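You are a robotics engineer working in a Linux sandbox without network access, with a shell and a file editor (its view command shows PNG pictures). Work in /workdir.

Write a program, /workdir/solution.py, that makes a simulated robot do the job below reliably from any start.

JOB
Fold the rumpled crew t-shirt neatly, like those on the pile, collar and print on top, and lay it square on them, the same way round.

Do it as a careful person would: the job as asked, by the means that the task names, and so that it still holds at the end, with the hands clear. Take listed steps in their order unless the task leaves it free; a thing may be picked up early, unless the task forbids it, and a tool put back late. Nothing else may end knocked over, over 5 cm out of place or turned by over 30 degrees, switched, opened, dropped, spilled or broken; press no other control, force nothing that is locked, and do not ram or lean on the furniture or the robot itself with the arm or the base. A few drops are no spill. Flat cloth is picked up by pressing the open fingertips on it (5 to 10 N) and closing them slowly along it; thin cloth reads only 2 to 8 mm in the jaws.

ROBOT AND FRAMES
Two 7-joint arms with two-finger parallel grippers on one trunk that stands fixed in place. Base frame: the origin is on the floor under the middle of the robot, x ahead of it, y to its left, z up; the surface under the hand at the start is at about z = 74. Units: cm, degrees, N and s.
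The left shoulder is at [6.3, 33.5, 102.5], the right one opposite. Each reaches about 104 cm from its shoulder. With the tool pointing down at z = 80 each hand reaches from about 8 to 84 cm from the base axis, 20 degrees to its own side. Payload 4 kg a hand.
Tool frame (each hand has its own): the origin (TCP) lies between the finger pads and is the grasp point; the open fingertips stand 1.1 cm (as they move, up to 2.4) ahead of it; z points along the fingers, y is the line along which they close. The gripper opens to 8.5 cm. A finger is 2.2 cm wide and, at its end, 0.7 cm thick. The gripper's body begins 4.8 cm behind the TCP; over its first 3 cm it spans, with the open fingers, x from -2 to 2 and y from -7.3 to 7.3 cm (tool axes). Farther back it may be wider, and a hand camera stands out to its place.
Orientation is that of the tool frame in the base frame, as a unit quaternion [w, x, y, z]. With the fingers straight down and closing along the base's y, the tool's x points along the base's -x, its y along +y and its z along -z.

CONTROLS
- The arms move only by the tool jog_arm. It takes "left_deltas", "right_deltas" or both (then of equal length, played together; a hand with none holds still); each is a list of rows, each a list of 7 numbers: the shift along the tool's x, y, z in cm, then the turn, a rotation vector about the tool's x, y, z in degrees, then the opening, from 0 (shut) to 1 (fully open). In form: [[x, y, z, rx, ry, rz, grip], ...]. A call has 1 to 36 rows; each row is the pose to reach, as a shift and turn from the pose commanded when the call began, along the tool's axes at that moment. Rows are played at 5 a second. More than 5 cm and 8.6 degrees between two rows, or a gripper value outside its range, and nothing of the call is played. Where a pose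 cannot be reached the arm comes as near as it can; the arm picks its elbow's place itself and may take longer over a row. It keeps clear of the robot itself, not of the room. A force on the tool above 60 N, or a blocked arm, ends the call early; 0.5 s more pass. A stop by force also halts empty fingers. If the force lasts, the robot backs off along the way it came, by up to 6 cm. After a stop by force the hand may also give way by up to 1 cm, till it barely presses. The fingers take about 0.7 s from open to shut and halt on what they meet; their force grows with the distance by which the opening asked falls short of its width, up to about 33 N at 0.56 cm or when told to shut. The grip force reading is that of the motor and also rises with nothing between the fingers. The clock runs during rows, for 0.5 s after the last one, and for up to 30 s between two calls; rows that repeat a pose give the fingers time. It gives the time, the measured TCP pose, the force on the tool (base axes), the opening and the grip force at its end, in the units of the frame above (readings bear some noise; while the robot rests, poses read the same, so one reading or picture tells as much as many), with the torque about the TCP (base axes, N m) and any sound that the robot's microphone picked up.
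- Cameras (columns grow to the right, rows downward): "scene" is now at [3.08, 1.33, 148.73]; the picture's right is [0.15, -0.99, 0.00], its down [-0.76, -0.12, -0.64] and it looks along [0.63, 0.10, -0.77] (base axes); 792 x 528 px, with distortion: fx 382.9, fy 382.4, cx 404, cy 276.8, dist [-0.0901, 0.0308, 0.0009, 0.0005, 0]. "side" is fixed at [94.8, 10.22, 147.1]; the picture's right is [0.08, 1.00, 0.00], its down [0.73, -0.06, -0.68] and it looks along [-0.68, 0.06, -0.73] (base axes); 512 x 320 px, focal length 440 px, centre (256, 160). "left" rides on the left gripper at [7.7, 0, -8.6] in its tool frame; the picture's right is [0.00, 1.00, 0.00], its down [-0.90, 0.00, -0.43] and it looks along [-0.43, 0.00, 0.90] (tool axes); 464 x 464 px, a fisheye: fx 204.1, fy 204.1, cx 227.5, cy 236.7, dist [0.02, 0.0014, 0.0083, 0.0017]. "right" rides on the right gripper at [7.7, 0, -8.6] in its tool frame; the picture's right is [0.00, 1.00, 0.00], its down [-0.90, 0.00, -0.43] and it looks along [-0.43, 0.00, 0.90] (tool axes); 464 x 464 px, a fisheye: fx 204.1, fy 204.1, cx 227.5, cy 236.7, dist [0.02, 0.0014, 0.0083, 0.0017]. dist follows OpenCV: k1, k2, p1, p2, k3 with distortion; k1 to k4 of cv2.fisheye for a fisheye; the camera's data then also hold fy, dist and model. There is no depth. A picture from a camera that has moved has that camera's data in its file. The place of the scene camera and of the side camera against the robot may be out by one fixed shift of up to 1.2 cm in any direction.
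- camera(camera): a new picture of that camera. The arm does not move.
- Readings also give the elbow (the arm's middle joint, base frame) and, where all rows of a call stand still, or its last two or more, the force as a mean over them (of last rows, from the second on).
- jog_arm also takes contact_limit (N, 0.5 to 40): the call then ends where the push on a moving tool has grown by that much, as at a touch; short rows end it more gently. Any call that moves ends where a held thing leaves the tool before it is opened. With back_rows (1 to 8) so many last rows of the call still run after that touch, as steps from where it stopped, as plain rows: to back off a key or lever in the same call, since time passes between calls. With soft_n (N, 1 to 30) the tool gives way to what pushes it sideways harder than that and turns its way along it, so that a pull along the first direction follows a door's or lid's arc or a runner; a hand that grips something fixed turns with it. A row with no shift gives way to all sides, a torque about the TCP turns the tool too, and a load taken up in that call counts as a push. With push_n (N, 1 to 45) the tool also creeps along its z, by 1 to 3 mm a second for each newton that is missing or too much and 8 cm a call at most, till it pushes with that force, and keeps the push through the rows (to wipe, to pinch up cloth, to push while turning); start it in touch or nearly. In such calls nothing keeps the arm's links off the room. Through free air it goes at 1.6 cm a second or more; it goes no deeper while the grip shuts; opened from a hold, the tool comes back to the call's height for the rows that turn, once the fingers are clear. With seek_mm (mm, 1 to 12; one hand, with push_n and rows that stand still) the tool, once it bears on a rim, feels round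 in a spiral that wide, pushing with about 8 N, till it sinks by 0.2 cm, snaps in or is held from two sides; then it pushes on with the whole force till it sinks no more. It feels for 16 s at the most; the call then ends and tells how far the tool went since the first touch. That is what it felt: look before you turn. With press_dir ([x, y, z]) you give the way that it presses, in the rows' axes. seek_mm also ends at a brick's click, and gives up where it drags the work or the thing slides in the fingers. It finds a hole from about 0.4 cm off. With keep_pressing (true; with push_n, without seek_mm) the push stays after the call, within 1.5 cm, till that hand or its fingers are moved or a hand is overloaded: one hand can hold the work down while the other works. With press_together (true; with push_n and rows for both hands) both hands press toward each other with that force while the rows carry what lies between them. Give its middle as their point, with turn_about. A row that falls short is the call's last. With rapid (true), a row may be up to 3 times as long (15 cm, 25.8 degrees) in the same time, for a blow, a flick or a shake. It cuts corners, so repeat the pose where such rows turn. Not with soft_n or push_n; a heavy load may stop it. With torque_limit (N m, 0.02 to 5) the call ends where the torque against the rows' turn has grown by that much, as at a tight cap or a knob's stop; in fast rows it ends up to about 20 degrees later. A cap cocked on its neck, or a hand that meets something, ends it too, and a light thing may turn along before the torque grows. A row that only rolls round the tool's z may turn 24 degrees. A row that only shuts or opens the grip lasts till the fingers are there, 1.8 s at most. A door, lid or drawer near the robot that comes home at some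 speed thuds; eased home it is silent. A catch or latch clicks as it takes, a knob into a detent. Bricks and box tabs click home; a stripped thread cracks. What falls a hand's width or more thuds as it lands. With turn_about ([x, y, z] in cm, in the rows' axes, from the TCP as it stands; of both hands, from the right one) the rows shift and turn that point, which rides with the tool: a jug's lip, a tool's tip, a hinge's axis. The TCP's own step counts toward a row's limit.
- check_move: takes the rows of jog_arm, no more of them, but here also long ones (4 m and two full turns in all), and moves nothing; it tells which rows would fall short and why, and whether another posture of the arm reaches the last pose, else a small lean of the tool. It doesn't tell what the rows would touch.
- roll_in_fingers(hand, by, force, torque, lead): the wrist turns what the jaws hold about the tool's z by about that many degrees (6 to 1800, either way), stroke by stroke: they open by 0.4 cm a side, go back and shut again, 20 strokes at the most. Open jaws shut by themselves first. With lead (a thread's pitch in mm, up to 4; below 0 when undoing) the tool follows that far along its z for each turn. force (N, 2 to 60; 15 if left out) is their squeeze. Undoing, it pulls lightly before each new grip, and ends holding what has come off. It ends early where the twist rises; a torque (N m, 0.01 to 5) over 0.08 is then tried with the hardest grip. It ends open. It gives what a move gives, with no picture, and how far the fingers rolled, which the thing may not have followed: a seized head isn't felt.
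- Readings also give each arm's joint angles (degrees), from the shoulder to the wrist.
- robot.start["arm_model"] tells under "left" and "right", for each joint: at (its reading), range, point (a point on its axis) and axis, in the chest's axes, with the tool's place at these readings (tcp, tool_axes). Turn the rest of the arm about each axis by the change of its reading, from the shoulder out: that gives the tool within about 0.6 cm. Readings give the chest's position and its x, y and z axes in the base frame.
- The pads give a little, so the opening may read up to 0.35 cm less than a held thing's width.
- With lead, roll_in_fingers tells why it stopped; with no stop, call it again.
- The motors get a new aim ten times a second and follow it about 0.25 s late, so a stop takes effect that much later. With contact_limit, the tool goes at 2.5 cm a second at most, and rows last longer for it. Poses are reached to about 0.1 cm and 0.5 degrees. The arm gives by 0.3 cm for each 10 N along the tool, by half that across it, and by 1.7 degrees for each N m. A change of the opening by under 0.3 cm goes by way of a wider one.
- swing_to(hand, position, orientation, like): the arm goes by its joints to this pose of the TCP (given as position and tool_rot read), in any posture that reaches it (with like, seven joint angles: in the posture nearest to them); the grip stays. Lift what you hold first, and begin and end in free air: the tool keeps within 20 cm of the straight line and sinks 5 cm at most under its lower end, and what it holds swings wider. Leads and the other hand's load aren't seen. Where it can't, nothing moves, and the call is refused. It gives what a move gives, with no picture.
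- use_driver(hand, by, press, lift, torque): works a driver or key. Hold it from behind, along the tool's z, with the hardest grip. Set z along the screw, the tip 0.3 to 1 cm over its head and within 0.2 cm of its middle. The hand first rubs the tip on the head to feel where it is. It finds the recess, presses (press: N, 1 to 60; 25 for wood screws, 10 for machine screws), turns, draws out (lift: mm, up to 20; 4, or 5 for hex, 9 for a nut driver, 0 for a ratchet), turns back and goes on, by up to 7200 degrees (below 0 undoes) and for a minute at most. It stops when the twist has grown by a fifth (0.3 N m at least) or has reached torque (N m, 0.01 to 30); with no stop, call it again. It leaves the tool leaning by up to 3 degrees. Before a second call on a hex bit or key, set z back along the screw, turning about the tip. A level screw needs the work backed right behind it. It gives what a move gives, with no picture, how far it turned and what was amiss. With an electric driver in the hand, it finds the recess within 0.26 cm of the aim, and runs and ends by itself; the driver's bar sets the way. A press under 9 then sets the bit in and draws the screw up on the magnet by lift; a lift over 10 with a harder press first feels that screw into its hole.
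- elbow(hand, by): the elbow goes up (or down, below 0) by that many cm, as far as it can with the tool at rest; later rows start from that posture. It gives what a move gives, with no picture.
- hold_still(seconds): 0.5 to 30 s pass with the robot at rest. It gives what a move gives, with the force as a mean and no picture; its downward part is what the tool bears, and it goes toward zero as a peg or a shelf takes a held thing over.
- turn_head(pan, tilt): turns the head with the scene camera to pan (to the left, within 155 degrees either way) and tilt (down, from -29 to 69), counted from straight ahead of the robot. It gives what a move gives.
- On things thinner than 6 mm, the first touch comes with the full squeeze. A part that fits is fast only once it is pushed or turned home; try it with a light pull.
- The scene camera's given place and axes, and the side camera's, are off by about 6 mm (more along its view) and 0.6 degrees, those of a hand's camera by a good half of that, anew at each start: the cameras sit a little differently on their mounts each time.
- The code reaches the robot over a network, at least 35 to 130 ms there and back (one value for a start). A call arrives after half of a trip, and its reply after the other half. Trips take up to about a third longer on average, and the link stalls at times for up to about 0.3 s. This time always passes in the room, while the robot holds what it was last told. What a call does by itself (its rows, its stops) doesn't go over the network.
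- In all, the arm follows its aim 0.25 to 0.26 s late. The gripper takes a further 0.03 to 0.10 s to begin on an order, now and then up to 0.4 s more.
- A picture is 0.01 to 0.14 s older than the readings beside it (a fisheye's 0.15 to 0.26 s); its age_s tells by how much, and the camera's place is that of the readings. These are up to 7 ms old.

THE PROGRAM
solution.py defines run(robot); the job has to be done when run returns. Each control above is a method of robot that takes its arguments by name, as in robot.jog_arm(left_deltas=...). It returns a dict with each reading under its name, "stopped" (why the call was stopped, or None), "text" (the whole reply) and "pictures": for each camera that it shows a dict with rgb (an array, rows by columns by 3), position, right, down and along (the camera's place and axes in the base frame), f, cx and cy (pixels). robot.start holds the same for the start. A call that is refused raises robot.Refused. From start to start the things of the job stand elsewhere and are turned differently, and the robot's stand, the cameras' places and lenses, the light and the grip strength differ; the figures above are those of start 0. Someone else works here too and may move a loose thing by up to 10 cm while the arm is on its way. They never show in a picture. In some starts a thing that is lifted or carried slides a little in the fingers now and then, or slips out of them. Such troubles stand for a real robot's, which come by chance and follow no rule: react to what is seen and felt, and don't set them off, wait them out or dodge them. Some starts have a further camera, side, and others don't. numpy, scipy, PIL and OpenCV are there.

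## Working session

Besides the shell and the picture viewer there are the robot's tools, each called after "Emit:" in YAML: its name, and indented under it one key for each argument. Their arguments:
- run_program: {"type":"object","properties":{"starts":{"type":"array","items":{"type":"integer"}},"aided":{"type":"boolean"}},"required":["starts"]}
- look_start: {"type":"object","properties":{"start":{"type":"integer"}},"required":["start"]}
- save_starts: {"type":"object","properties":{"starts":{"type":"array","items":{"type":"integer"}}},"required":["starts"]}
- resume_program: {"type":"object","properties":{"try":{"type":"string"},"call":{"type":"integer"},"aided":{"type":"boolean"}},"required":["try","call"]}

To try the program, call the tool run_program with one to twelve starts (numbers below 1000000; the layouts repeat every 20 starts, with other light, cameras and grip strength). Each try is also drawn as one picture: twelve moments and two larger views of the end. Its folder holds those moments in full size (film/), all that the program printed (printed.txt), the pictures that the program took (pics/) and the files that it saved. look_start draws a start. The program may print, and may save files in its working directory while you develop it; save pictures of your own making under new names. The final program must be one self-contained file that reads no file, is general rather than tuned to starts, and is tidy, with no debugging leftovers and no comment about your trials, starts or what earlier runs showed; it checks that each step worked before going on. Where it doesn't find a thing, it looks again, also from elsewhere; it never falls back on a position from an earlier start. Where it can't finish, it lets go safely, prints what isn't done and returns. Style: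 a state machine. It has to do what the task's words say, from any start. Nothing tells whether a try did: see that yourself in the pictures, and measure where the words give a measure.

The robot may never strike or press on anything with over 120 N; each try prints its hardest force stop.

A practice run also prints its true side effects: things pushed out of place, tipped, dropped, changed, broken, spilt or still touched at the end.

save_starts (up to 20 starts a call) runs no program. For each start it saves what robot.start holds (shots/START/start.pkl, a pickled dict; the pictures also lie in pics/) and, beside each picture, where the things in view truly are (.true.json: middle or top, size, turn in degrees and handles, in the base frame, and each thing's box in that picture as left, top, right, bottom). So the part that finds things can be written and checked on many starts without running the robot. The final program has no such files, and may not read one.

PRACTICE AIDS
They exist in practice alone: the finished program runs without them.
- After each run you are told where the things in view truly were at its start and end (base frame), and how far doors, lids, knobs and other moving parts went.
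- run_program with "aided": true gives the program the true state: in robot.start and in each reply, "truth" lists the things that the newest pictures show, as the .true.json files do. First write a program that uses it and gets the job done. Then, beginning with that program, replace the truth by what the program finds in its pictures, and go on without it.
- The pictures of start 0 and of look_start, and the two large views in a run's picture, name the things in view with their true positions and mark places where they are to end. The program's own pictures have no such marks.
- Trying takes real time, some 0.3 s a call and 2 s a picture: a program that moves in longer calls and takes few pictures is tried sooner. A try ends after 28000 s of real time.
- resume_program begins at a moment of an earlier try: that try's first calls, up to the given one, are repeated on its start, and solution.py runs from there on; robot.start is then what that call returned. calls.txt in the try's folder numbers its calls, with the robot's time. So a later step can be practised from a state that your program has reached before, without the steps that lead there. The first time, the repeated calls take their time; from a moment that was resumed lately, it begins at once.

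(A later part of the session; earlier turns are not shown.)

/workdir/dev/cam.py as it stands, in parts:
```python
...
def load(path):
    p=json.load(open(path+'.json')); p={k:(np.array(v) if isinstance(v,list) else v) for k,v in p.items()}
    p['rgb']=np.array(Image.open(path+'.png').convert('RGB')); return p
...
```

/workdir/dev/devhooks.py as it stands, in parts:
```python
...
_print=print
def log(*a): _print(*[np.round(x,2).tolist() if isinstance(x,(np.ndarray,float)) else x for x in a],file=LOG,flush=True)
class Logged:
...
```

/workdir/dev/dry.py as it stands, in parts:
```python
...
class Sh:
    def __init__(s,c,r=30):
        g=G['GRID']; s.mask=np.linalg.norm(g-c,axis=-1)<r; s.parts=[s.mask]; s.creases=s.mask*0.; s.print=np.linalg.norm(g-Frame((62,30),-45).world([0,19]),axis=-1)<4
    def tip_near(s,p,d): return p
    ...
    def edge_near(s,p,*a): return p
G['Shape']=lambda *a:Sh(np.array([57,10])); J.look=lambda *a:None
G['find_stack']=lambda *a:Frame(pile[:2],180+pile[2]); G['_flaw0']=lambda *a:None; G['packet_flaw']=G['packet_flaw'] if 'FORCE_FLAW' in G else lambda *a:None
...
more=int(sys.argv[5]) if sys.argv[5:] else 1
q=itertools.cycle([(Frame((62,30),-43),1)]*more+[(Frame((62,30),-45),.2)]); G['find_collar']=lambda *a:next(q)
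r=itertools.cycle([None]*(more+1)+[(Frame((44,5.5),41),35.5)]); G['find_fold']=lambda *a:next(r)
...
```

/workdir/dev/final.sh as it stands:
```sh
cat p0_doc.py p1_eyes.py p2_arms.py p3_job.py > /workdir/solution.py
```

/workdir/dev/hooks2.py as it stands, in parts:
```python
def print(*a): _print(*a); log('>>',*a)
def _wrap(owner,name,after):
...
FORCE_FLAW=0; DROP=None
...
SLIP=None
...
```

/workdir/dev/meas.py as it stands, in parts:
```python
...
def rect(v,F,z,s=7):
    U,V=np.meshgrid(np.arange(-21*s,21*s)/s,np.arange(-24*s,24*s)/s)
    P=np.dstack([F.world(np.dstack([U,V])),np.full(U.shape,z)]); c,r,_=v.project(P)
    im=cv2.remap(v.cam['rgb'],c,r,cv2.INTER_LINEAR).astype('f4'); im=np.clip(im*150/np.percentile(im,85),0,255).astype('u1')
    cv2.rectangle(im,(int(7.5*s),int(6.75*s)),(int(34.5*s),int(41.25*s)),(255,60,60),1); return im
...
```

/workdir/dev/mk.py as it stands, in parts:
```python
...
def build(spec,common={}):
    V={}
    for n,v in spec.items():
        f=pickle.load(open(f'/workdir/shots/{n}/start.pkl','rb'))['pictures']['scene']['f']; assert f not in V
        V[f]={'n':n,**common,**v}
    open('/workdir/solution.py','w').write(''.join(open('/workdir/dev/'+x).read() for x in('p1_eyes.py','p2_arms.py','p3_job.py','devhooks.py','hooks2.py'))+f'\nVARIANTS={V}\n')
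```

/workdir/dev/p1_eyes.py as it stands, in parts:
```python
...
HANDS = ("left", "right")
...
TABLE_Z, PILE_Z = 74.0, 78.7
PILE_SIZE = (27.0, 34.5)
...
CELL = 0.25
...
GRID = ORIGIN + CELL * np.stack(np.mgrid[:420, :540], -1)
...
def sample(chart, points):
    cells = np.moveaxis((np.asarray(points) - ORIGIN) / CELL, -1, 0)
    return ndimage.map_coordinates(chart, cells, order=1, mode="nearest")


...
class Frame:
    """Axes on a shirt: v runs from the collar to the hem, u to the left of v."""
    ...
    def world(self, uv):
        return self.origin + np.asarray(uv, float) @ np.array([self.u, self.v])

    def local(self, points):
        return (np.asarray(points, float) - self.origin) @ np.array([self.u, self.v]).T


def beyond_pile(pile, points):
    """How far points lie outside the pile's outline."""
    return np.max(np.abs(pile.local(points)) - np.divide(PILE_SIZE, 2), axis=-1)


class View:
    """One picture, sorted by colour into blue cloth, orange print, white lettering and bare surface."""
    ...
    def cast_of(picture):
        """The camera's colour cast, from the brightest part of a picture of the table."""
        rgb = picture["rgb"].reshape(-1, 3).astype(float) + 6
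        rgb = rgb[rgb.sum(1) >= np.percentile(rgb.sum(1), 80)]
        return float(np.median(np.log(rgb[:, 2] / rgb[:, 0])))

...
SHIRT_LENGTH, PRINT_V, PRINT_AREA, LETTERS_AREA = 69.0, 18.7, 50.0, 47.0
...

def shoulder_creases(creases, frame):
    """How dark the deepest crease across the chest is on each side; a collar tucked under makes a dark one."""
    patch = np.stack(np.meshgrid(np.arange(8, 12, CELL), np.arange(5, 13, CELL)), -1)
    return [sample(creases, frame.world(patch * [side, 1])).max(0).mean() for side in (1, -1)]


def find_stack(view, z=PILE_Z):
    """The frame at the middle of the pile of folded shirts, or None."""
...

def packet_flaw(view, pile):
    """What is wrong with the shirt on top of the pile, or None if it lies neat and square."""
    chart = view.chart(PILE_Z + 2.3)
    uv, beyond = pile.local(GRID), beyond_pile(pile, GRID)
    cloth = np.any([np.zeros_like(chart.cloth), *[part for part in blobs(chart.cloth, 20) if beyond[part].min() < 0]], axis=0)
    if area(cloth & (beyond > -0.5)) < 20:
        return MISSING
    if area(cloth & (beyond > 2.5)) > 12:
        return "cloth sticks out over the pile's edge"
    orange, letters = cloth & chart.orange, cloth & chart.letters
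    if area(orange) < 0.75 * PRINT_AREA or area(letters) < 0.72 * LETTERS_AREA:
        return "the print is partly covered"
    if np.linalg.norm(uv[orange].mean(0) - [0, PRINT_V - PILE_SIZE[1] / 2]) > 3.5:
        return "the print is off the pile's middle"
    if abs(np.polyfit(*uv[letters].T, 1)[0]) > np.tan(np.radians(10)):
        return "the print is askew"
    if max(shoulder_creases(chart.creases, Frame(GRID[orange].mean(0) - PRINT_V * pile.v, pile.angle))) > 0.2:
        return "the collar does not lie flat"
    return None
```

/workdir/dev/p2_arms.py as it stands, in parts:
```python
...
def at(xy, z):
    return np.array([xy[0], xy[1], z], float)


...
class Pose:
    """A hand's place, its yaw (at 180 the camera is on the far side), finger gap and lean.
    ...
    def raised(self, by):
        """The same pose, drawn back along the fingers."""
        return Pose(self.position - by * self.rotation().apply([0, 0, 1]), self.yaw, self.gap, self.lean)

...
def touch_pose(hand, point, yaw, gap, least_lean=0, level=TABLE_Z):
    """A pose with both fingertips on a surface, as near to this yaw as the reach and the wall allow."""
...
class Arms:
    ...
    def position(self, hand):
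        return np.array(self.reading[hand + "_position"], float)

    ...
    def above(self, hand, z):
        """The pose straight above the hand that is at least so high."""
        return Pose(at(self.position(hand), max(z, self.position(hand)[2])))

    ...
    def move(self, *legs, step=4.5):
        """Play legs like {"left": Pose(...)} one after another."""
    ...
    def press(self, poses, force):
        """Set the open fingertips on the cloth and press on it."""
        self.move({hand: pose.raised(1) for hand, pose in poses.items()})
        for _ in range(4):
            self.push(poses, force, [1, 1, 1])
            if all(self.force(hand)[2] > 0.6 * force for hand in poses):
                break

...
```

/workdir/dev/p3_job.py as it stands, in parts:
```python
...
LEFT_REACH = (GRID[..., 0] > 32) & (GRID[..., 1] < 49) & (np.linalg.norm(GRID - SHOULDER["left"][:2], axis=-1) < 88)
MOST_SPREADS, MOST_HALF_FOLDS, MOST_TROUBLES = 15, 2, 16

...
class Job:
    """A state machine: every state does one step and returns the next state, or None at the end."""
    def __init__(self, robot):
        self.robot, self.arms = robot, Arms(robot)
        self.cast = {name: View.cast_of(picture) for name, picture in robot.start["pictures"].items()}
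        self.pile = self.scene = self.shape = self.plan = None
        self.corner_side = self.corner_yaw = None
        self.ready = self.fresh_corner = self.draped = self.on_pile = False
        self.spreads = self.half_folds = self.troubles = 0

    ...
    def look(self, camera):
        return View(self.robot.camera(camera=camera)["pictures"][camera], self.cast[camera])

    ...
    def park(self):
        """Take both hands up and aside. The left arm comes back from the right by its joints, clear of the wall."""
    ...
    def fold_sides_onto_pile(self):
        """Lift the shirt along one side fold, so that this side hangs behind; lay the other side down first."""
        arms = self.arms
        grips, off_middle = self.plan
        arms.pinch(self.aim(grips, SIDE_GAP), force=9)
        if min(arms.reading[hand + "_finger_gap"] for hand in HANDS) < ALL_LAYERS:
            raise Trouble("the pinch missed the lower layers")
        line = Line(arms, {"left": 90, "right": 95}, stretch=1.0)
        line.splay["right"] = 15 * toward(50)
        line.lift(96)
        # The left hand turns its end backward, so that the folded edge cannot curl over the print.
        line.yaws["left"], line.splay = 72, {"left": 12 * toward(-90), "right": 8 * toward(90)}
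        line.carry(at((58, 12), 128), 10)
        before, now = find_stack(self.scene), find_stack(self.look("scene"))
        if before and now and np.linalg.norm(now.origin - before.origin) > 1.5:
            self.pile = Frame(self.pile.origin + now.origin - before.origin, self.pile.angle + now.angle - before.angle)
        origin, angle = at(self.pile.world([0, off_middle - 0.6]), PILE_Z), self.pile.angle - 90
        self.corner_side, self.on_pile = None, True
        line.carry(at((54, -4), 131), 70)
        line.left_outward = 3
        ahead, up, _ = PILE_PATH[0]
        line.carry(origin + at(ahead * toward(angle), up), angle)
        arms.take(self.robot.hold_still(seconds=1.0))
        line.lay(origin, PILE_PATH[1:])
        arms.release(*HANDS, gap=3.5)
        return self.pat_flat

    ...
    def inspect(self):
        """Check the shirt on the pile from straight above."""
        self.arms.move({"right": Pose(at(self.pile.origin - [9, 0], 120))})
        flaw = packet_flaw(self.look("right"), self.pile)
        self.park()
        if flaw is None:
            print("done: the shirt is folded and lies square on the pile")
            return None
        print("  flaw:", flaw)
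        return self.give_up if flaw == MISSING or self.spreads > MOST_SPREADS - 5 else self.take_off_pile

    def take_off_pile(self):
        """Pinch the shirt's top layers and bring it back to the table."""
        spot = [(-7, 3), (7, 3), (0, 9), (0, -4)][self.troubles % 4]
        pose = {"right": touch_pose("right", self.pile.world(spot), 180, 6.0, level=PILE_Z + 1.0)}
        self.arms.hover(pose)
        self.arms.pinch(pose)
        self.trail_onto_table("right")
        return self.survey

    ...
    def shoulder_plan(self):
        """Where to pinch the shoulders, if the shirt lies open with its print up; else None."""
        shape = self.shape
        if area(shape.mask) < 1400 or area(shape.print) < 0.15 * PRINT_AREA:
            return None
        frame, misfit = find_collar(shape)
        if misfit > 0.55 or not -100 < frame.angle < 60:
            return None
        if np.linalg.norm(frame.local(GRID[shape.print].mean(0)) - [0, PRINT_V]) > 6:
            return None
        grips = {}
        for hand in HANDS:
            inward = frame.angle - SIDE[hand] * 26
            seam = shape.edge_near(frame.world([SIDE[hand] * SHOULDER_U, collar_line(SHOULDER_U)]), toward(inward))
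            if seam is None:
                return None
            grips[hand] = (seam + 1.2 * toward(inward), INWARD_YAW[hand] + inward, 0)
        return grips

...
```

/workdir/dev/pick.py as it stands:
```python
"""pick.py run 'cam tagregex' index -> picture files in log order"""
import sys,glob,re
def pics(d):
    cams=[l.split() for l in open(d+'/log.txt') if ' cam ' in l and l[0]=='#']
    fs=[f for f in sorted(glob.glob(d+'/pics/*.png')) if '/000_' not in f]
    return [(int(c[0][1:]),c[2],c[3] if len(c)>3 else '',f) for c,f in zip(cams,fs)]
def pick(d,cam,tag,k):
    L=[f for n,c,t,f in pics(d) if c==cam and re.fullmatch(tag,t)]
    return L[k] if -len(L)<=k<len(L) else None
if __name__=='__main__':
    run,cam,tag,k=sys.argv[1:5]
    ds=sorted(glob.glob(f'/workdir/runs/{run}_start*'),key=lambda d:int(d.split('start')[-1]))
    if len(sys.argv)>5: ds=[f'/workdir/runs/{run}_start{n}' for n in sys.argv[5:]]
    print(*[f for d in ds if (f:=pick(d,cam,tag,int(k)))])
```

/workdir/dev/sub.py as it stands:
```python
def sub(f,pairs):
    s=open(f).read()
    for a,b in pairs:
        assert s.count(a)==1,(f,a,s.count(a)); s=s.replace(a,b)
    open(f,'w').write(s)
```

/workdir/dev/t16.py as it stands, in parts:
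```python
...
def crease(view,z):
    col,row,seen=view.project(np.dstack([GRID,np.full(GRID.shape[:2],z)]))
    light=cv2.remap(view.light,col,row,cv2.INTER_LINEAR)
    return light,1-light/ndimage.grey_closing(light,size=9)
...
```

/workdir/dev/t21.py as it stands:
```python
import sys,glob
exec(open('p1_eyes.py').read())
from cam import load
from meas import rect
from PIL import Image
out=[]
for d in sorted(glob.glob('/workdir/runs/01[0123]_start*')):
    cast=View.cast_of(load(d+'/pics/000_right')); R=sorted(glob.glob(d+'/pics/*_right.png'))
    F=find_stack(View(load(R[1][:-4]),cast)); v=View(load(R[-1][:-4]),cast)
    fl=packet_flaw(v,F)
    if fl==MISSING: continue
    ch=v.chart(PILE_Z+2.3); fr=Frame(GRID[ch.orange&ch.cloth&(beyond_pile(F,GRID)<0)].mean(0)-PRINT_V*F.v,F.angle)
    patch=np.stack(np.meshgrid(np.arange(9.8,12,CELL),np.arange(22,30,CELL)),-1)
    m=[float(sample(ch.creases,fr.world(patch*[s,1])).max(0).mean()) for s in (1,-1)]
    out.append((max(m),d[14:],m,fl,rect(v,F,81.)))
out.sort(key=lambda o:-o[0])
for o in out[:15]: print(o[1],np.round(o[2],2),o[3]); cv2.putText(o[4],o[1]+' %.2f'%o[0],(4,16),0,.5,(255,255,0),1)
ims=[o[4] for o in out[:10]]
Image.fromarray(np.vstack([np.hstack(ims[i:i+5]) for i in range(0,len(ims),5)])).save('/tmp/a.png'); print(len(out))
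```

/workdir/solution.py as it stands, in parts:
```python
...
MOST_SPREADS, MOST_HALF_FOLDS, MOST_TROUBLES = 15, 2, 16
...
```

View /tmp/a.png

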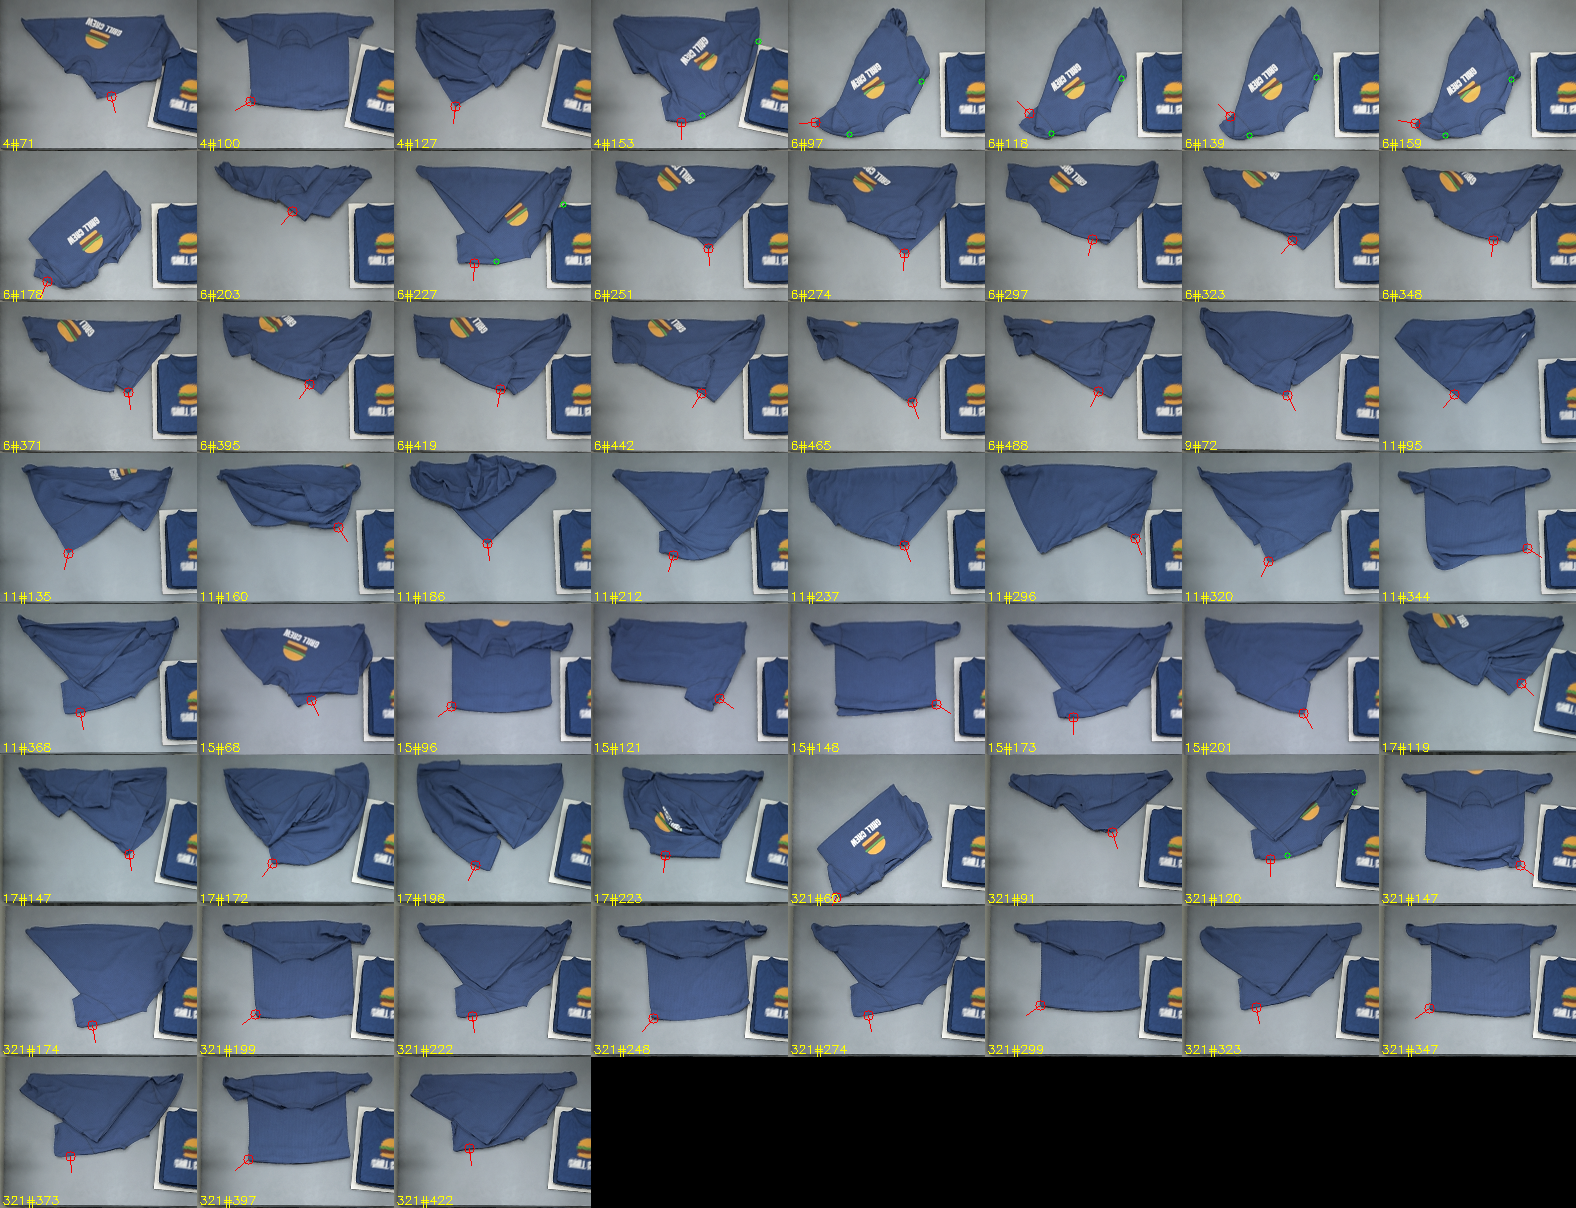

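```bash
cd /workdir/dev; cat > e15.py <<'EOF'
from sub import sub
sub('p1_eyes.py',[
('''def shoulder_creases(creases, frame):
    """How dark the deepest crease across the chest is on each side; a collar tucked under makes a dark one."""
    patch = np.stack(np.meshgrid(np.arange(8, 12, CELL), np.arange(5, 13, CELL)), -1)
    return [sample(creases, frame.world(patch * [side, 1])).max(0).mean() for side in (1, -1)]
''','''def cross_creases(creases, frame, u_range, v_range):
    """On each side of the shirt, how dark the deepest crosswise crease in this patch is, and its place."""
    found = []
    for side in (1, -1):
        patch = frame.world(np.stack(np.meshgrid(side * np.arange(*u_range, CELL), np.arange(*v_range, CELL)), -1))
        dark = sample(creases, patch)
        found.append((dark.max(0).mean(), patch[dark.mean(1).argmax()].mean(0)))
    return found


def shoulder_creases(creases, frame):
    """How dark the creases beside the collar are; a collar tucked under makes dark ones."""
    return [dark for dark, _ in cross_creases(creases, frame, (8, 12), (5, 13))]
'''),
('''def packet_flaw(view, pile):
    """What is wrong with the shirt on top of the pile, or None if it lies neat and square."""
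    chart = view.chart(PILE_Z + 2.3)
''','''def print_frame(chart, pile):
    """The frame at the neck of the shirt on top of the pile."""
    return Frame(GRID[chart.orange & (beyond_pile(pile, GRID) < 0)].mean(0) - PRINT_V * pile.v, pile.angle)


def find_pleat(chart, pile):
    """Where a pleat runs along the lower edge of the shirt on top of the pile, or None."""
    dark, place = max(cross_creases(chart.creases, print_frame(chart, pile), (9.8, 12), (22, 31)), key=lambda crease: crease[0])
    return place if dark > 0.17 else None


def packet_flaw(chart, pile):
    """What is wrong with the shirt on top of the pile, or None if it is folded and lies square."""
'''),
("shoulder_creases(chart.creases, Frame(GRID[orange].mean(0) - PRINT_V * pile.v, pile.angle))","shoulder_creases(chart.creases, print_frame(chart, pile))"),
])
sub('p3_job.py',[
("            if seam is None:\n","            if seam is None or beyond_pile(self.pile, seam) < 4.5:\n"),
('''        flaw = packet_flaw(self.look("right"), self.pile)
        self.park()
        if flaw is None:
''','''        chart = self.look("right").chart(PILE_Z + 2.3)
        flaw = packet_flaw(chart, self.pile)
        self.plan = None if flaw else find_pleat(chart, self.pile)
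        if self.plan is not None and self.strokes < MOST_STROKES:
            return self.stroke_out_pleat
        self.park()
        if flaw is None:
'''),
('''    def take_off_pile(self):''','''    def stroke_out_pleat(self):
        """Set the fingertips on the cloth beyond a pleat and draw it toward the pile's edge."""
        self.strokes += 1
        start = self.pile.local(self.plan) + [0, 1.8]
        pose = touch_pose("right", self.pile.world(start), 180, 3.0, level=PILE_Z + 1.0)
        self.arms.move({"right": pose.raised(9)})
        self.arms.press({"right": pose}, force=3)
        stroke = np.clip(PILE_SIZE[1] / 2 - 1 - start[1], 2, 5) * self.pile.v
        self.arms.move({"right": Pose(self.arms.position("right") + at(stroke, 0), lean=pose.lean)}, step=1.0)
        self.arms.move({"right": self.arms.above("right", PILE_Z + 12)})
        return self.pat_flat

    def take_off_pile(self):'''),
("self.spreads = self.half_folds = self.troubles = 0","self.spreads = self.half_folds = self.strokes = self.troubles = 0"),
("MOST_SPREADS, MOST_HALF_FOLDS, MOST_TROUBLES = 15, 2, 16","MOST_SPREADS, MOST_HALF_FOLDS, MOST_STROKES, MOST_TROUBLES = 15, 2, 2, 16"),
("        self.corner_side, self.on_pile = None, True\n","        self.corner_side, self.on_pile, self.strokes = None, True, 0\n"),
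])
EOF
python3 e15.py; sed -i 's/fl=packet_flaw(v,F)/fl=packet_flaw(v.chart(81.),F)/' t21.py; cat > t22.py <<'EOF'
import sys,glob
exec(open('p1_eyes.py').read())
from cam import load
for d in sorted(glob.glob('/workdir/runs/01[0123]_start*')):
    cast=View.cast_of(load(d+'/pics/000_right')); R=sorted(glob.glob(d+'/pics/*_right.png'))
    F=find_stack(View(load(R[1][:-4]),cast)); ch=View(load(R[-1][:-4]),cast).chart(81.)
    fl=packet_flaw(ch,F)
    if fl: print(d[14:],fl); continue
    c=cross_creases(ch.creases, print_frame(ch, F), (9.8, 12), (22, 31))
    if max(c[0][0],c[1][0])>.09: print(d[14:],[(round(float(a),2),F.local(p).round(1)) for a,p in c])
EOF
timeout 500 python3 t22.py; sh final.sh; sed -e 's/Frame((62,30),-45),.2)/Frame((58,-15),57),.2)/; s/Frame((62,30),-45).world/Frame((58,-15),57).world/' -e "s/J.look=lambda \*a:None/J.look=lambda *a:type('V',(),{'chart':lambda *a:None})(); pl=iter([np.array([46.,-41.]),None]); G['find_pleat']=lambda *a:next(pl)/" dry.py > dry2.py; timeout 300 python3 dry2.py 0 54 -34 0 1 | tail -30
```

```text
010_start13 nothing new lies on the pile
010_start16 [(0.29, array([10.9, 11.8])), (0.03, array([-10.7,   9.8]))]
010_start20 [(0.36, array([10.5, 11.9])), (0.02, array([-11.1,   9.7]))]
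010_start22 the collar does not lie flat
011_start8 [(0.11, array([10.1,  7.5])), (0.02, array([-11.5,   8. ]))]
012_start11 nothing new lies on the pile
012_start17 [(0.12, array([10.5,  5. ])), (0.04, array([-11.1,  11.3]))]
012_start6 cloth sticks out over the pile's edge
012_start9 [(0.1, array([9.4, 9. ])), (0.02, array([-12.2,   9.5]))]
013_start321 nothing new lies on the pile
013_start708 [(0.39, array([9.8, 9.9])), (0.02, array([-11.8,   6.4]))]
get ready
survey
take corner
  corner [90. 45.]
spread
survey
fold in half
survey
fold sides onto pile
  !! arms near 16.9 L 2.6 [39.0, -38.0, 114.0] R 0.7 [26.0, -44.0, 122.0] tcp [38.0, -46.0, 106.0] relbow [34.0, -49.0, 130.0]
pat flat
inspect
stroke out pleat
pat flat
inspect
done: the shirt is folded and lies square on the pile
```

```bash
cd /workdir/dev; grep -n "camera" ../runs/010_start20/calls.txt | tail -4; tail -3 ../runs/010_start20/calls.txt; cat > mkres.py <<'EOF'
import glob
exec(open('p1_eyes.py').read())
from cam import load
K={}
for d,t in (('013_start708',190),('010_start20',0)):
    d='/workdir/runs/'+d; cast={c:View.cast_of(load(d+'/pics/000_'+c)) for c in ('scene','left','right')}
    R=sorted(glob.glob(d+'/pics/*_right.png')); F=find_stack(View(load(R[-3][:-4]),cast['right']))or find_stack(View(load(R[1][:-4]),cast['right']))
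    K[t]=(cast,F.origin.tolist(),F.angle)
src=''.join(open(f).read() for f in ('p1_eyes.py','p2_arms.py','p3_job.py','devhooks.py','hooks2.py'))+f'''
K={K!r}
def run(robot):
    cast,o,a=K[190 if 191<robot.start['clock']<193 else 0]
    robot.start.setdefault('pictures',{{}})
    J=Job(Logged(robot)); J.cast=cast; J.pile=Frame(o,a); J.on_pile=True; J.spreads=99
    J.arms.gap=dict.fromkeys(HANDS,3.0)
    J.get_ready=J.inspect
    try: J.run()
    except Exception: log(traceback.format_exc()); _print('crash')
'''
open('/workdir/solution.py','w').write(src); print(K)
EOF
python3 mkres.py
```

```text
204:204 383.9 s camera
211:211 396.7 s camera
221:221 420.7 s camera
223:223 421.8 s camera
221 420.7 s camera
222 421.7 s jog_arm
223 421.8 s camera
{190: ({'scene': -0.0726125329637091, 'left': -0.009434032233358642, 'right': -0.004514680354526583}, [54.38524627685547, -37.987701416015625], 185.19442892074585), 0: ({'scene': -0.07177968239413073, 'left': 0.0, 'right': -0.003944778291016341}, [54.178741455078125, -33.6922721862793], 190.17551040649414)}
```

Emit:
resume_program:
  try: "013_start708"
  call: 97
  aided: true

```text
start 708: the program ran to its end; ended at 236 s after 33 calls; force stops 0; side effects: none; picture: runs/015_start708/film.png
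truly, at the start (base frame, cm): blue crew t-shirt middle [57.7, 14.7, 78.4], its own corners (two of the hem, then the upper outer ends) [[48.3, 13.9, 74.4], [58.7, 16.6, 74.2], [49.6, 2.2, 75.2], [50.8, 20.7, 74.1]], the middle of its top edge [68.6, 11.6, 74.5], 12% lying open
truly, at the end (base frame, cm): blue crew t-shirt middle [54.8, -38.0, 79.8], its own corners (two of the hem, then the upper outer ends) [[66.8, -29.4, 78.9], [70.1, -43.8, 78.8], [59.7, -36.8, 78.8], [57.7, -39.8, 80.4]], the middle of its top edge [71.6, -35.7, 79.1], 30% lying open; folded crew t-shirt middle [54.9, -37.9, 77.7], turned -85.0 degrees; folded crew t-shirt middle [55.2, -37.0, 75.7], turned -87.0 degrees
inspect
stroke out pleat
pat flat
inspect
done: the shirt is folded and lies square on the pile
```

```bash
cd /workdir/dev; ls ../runs/015_start708/pics | grep png; cut -c1-250 ../runs/015_start708/log.txt | head -30; cat > v4.py <<'EOF'
import glob,sys
from meas import *
F=Frame([54.385,-37.988],185.19)
ims=[rect(View(load(f[:-4]),0.),F,81.,s=11) for f in sorted(glob.glob(f'/workdir/runs/{sys.argv[1]}_start708/pics/*_right.png'))[-3:]]
Image.fromarray(np.hstack(ims)).save('/tmp/a.png')
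EOF
python3 v4.py 015
```

```text
123_right.png
125_right.png
159_right.png
>> inspect
#1 jog_a t=192.8 real=2 inspect | l [48.0, 39.9, 124.0] F[-0.8, 0.0, -0.3] gap 3.57 q[-17, 5, -9, 67, 1, 91, 8] | r [45.5, -38.0, 119.9] F[0.6, 0.2, 0.0] gap 3.03 q[-44, 6, -42, 74, 5, 90, 3] ey=35  
      own [[66.8, -29.4, 78.9], [70.0, -43.8, 78.8], [59.7, -36.8, 78.8], [57.6, -39.8, 80.4]] neck [71.6, -35.7, 79.1] open 0.29 top 85.1
#2 cam right inspect
creases [0.02, 0.07]
flaw None
>> stroke out pleat
#3 jog_a t=195.2 real=8 stroke_out_pleat | l [48.0, 40.0, 124.0] F[-1.4, 0.1, -0.3] gap 3.57 q[-17, 5, -9, 67, 1, 91, 8] | r [43.5, -49.2, 91.0] F[0.0, 0.0, -0.4] gap 3.03 q[-48, 26, -34, 104, 18, 54, 5] ey=35  
#4 jog_a t=196.2 real=22 press<stroke_out_pleat | l [48.0, 40.0, 124.0] F[0.0, 0.9, 0.9] gap 3.57 q[-17, 5, -9, 67, 1, 91, 8] | r [43.8, -48.8, 83.0] F[-0.8, -0.3, 1.3] gap 3.03 q[-44, 34, -30, 110, 26, 41, -1] ey=35  
      own [[66.8, -29.4, 78.9], [70.0, -43.8, 78.8], [59.7, -36.8, 78.8], [57.7, -39.8, 80.4]] neck [71.6, -35.7, 79.1] open 0.29 top 82.9
#5 jog_a t=197.5 real=45 push<press<stroke_out_pleat | l [48.0, 40.0, 124.0] F[0.2, 1.1, 0.1] gap 3.57 q[-17, 5, -9, 67, 1, 91, 8] | r [43.8, -48.8, 82.8] F[-1.0, -0.3, 0.9] gap 3.03 q[-44, 34, -30, 110, 26, 41, -1] ey=35  
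      own [[66.8, -29.4, 78.9], [70.0, -43.8, 78.8], [59.7, -36.8, 78.8], [57.7, -39.8, 80.4]] neck [71.6, -35.7, 79.1] open 0.29 top 82.9
#6 jog_a t=198.7 real=65 push<press<stroke_out_pleat | l [48.0, 40.0, 124.0] F[-0.3, 0.3, -0.5] gap 3.57 q[-17, 5, -9, 67, 1, 91, 8] | r [43.8, -48.8, 82.7] F[-0.4, 0.7, 0.9] gap 3.07 q[-44, 35, -30, 110, 26, 40, -1] ey=35  
      own [[66.8, -29.4, 78.9], [70.0, -43.8, 78.8], [59.7, -36.8, 78.8], [57.7, -39.8, 80.4]] neck [71.6, -35.7, 79.1] open 0.29 top 82.8
#7 jog_a t=199.9 real=84 push<press<stroke_out_pleat | l [48.0, 40.0, 124.0] F[0.3, 0.0, -0.5] gap 3.57 q[-17, 5, -9, 67, 1, 91, 8] | r [43.8, -48.8, 82.6] F[0.1, 0.4, 1.9] gap 3.07 q[-43, 35, -30, 110, 26, 40, -1] ey=35  
      own [[66.8, -29.4, 78.9], [70.0, -43.8, 78.8], [59.7, -36.8, 78.8], [57.7, -39.8, 80.4]] neck [71.6, -35.7, 79.1] open 0.29 top 82.8
#8 jog_a t=201.6 real=111 stroke_out_pleat | l [48.0, 39.9, 124.0] F[-0.4, 0.3, -0.3] gap 3.57 q[-17, 5, -9, 67, 1, 91, 8] | r [39.3, -49.3, 82.6] F[-0.8, 0.9, -0.2] gap 3.03 q[-48, 31, -30, 117, 25, 37, 1] ey=35  
      own [[66.8, -29.4, 78.9], [70.0, -43.8, 78.8], [59.7, -36.8, 78.8], [57.7, -39.8, 80.4]] neck [71.6, -35.7, 79.1] open 0.3 top 83.3
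#9 jog_a t=202.8 real=128 stroke_out_pleat | l [48.0, 40.0, 124.0] F[-0.1, -0.9, 0.4] gap 3.57 q[-17, 5, -9, 67, 1, 91, 8] | r [39.1, -49.2, 90.6] F[0.0, 0.3, 0.4] gap 3.03 q[-53, 22, -36, 112, 17, 50, 8] ey=35  
      own [[66.8, -29.4, 78.9], [70.0, -43.8, 78.8], [59.7, -36.8, 78.8], [57.7, -39.8, 80.4]] neck [71.6, -35.7, 79.1] open 0.3 top 83.3
>> pat flat
#10 jog_a t=205.1 real=129 park<pat_flat | l [48.0, 40.0, 124.0] F[0.3, 0.3, -0.8] gap 3.02 q[-17, 5, -9, 67, 1, 91, 8] | r [50.0, -37.3, 119.8] F[0.0, -0.8, -0.8] gap 3.03 q[-35, 14, -42, 66, 11, 92, -3] ey=35  
#11 jog_a t=207.3 real=133 pat_flat | l [48.0, 40.0, 124.0] F[-0.1, -0.7, 0.7] gap 3.02 q[-17, 5, -9, 67, 1, 91, 8] | r [41.6, -50.0, 90.6] F[0.0, 0.0, -0.7] gap 3.03 q[-52, 26, -36, 107, 18, 52, 7] ey=35  
#12 jog_a t=208.4 real=139 press<pat_flat | l [48.0, 40.0, 124.0] F[0.1, 0.1, 0.4] gap 3.02 q[-17, 5, -9, 67, 1, 91, 8] | r [41.5, -50.1, 82.6] F[0.5, 0.6, -0.1] gap 3.03 q[-47, 33, -31, 113, 27, 39, 0] ey=35  
      own [[66.8, -29.4, 78.9], [70.0, -43.8, 78.8], [59.7, -36.8, 78.8], [57.7, -39.8, 80.4]] neck [71.6, -35.7, 79.1] open 0.29 top 83.2
#13 jog_a t=209.6 real=157 push<press<pat_flat | l [48.0, 40.0, 124.0] F[0.9, -1.3, 0.3] gap 3.02 q[-17, 5, -9, 67, 1, 91, 8] | r [41.5, -50.1, 82.0] F[-1.3, 0.6, 2.5] gap 3.07 q[-47, 34, -30, 113, 27, 38, -1] ey=35  
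      own [[66.8, -29.4, 78.9], [70.0, -43.8, 78.8], [59.7, -36.8, 78.8], [57.7, -39.8, 80.4]] neck [71.6, -35.7, 79.1] open 0.29 top 83.0
#14 jog_a t=210.9 real=178 push<press<pat_flat | l [48.0, 40.0, 124.0] F[-0.8, 0.0, 0.0] gap 3.02 q[-17, 5, -9, 67, 1, 91, 8] | r [41.4, -50.1, 81.6] F[-1.2, -0.2, 2.3] gap 3.06 q[-46, 35, -29, 114, 28, 37, -1] ey=35  
      own [[66.8, -29.4, 78.9], [70.1, -43.8, 78.8], [59.7, -36.8, 78.8], [57.7, -39.8, 80.4]] neck [71.6, -35.7, 79.1] open 0.29 top 83.0
#15 jog_a t=212.1 real=197 push<press<pat_flat | l [48.0, 40.0, 124.0] F[-0.2, -0.7, -0.1] gap 3.02 q[-17, 5, -9, 67, 1, 91, 8] | r [41.5, -50.2, 81.5] F[-0.8, 0.5, 4.3] gap 3.07 q[-46, 35, -29, 114, 28, 37, -1] ey=35  
```

View /tmp/a.png

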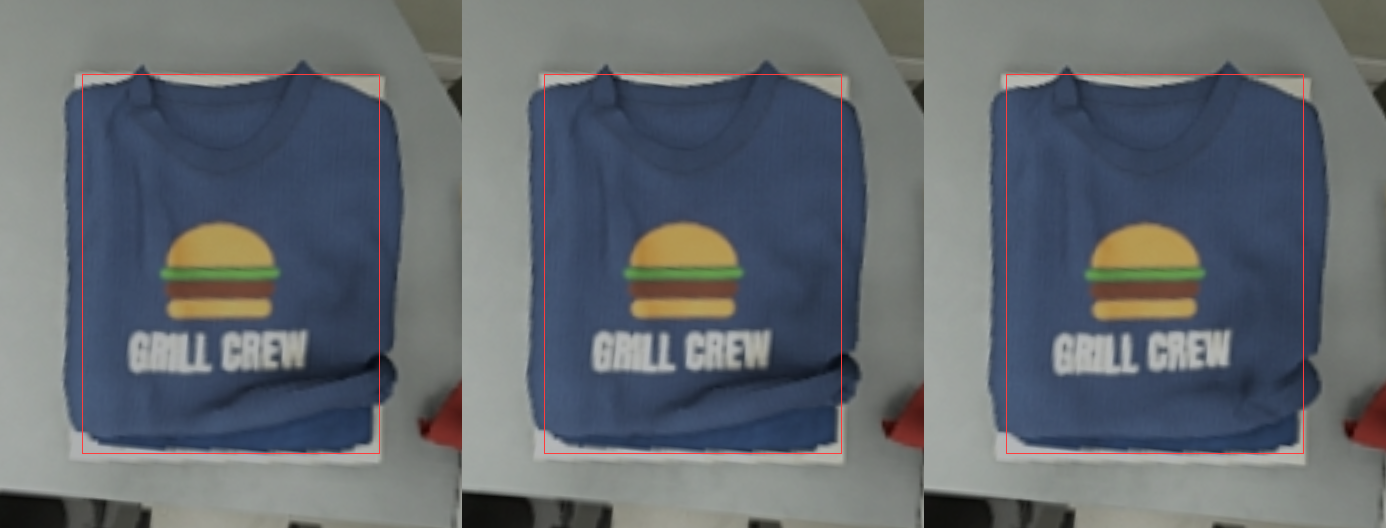

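```bash
cd /workdir/dev; for f in p1_eyes p2_arms p3_job; do cp $f.py ${f}_v16.py; done; cat mk.py; python3 - <<'EOF'
s=open('hooks2.py').read()
s=s.replace("def run(robot):","""REJECT=0
_sp0=Job.shoulder_plan
def _sp(s):
    global REJECT
    r=_sp0(s)
    if r and REJECT: REJECT-=1; log('injected reject'); return None
    return r
Job.shoulder_plan=_sp
_wrap(None,'find_pleat',lambda r,*a:log('pleat',r))
def run(robot):""")
open('hooks2.py','w').write(s)
EOF
cat > mk16.py <<'EOF'
from mk import build
build({0:dict(REJECT=1),1:dict(REJECT=1),3:dict(DROP=(['left'],0)),5:dict(DROP=(['right'],0)),8:dict(SLIP='left'),10:dict(SLIP='left'),
13:dict(DROP=(['left','right'],70)),14:dict(DROP=(['left'],70)),16:dict(DROP=(['right'],10)),20:dict(FORCE_FLAW=1),22:dict(DROP=(['left'],40)),23:dict(DROP=(['left','right'],0))},dict(MOST_SPREADS=9))
EOF
python3 mk16.py; timeout 300 python3 dry2.py 0 54 -34 0 1 | tail -30; tail -5 ../solution.py | cut -c1-900
```

```text
import pickle,sys
def build(spec,common={}):
    V={}
    for n,v in spec.items():
        f=pickle.load(open(f'/workdir/shots/{n}/start.pkl','rb'))['pictures']['scene']['f']; assert f not in V
        V[f]={'n':n,**common,**v}
    open('/workdir/solution.py','w').write(''.join(open('/workdir/dev/'+x).read() for x in('p1_eyes.py','p2_arms.py','p3_job.py','devhooks.py','hooks2.py'))+f'\nVARIANTS={V}\n')
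get ready
survey
take corner
  corner [90. 45.]
spread
survey
take corner
  corner [44. -9.]
spread
survey
fold sides onto pile
  !! arms near 16.9 L 2.6 [39.0, -38.0, 114.0] R 0.7 [26.0, -44.0, 123.0] tcp [38.0, -46.0, 106.0] relbow [34.0, -48.0, 130.0]
pat flat
inspect
stroke out pleat
pat flat
inspect
done: the shirt is folded and lies square on the pile
    V=VARIANTS.get(robot.start['pictures']['scene']['f'],{}); log(V); globals().update(V)
    try: Job(Logged(robot)).run()
    except Exception: log(traceback.format_exc()); _print('crash')

VARIANTS={382.9: {'n': 0, 'MOST_SPREADS': 9, 'REJECT': 1}, 447.1: {'n': 1, 'MOST_SPREADS': 9, 'REJECT': 1}, 364.7: {'n': 3, 'MOST_SPREADS': 9, 'DROP': (['left'], 0)}, 447.6: {'n': 5, 'MOST_SPREADS': 9, 'DROP': (['right'], 0)}, 351.9: {'n': 8, 'MOST_SPREADS': 9, 'SLIP': 'left'}, 347.7: {'n': 10, 'MOST_SPREADS': 9, 'SLIP': 'left'}, 466.8: {'n': 13, 'MOST_SPREADS': 9, 'DROP': (['left', 'right'], 70)}, 461.2: {'n': 14, 'MOST_SPREADS': 9, 'DROP': (['left'], 70)}, 423.6: {'n': 16, 'MOST_SPREADS': 9, 'DROP': (['right'], 10)}, 349.9: {'n': 20, 'MOST_SPREADS': 9, 'FORCE_FLAW': 1}, 350.6: {'n': 22, 'MOST_SPREADS': 9, 'DROP': (['left'], 40)}, 381.9: {'n': 23, 'MOST_SPREADS': 9, 'DROP': (['left', 'right'], 0)}}
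```

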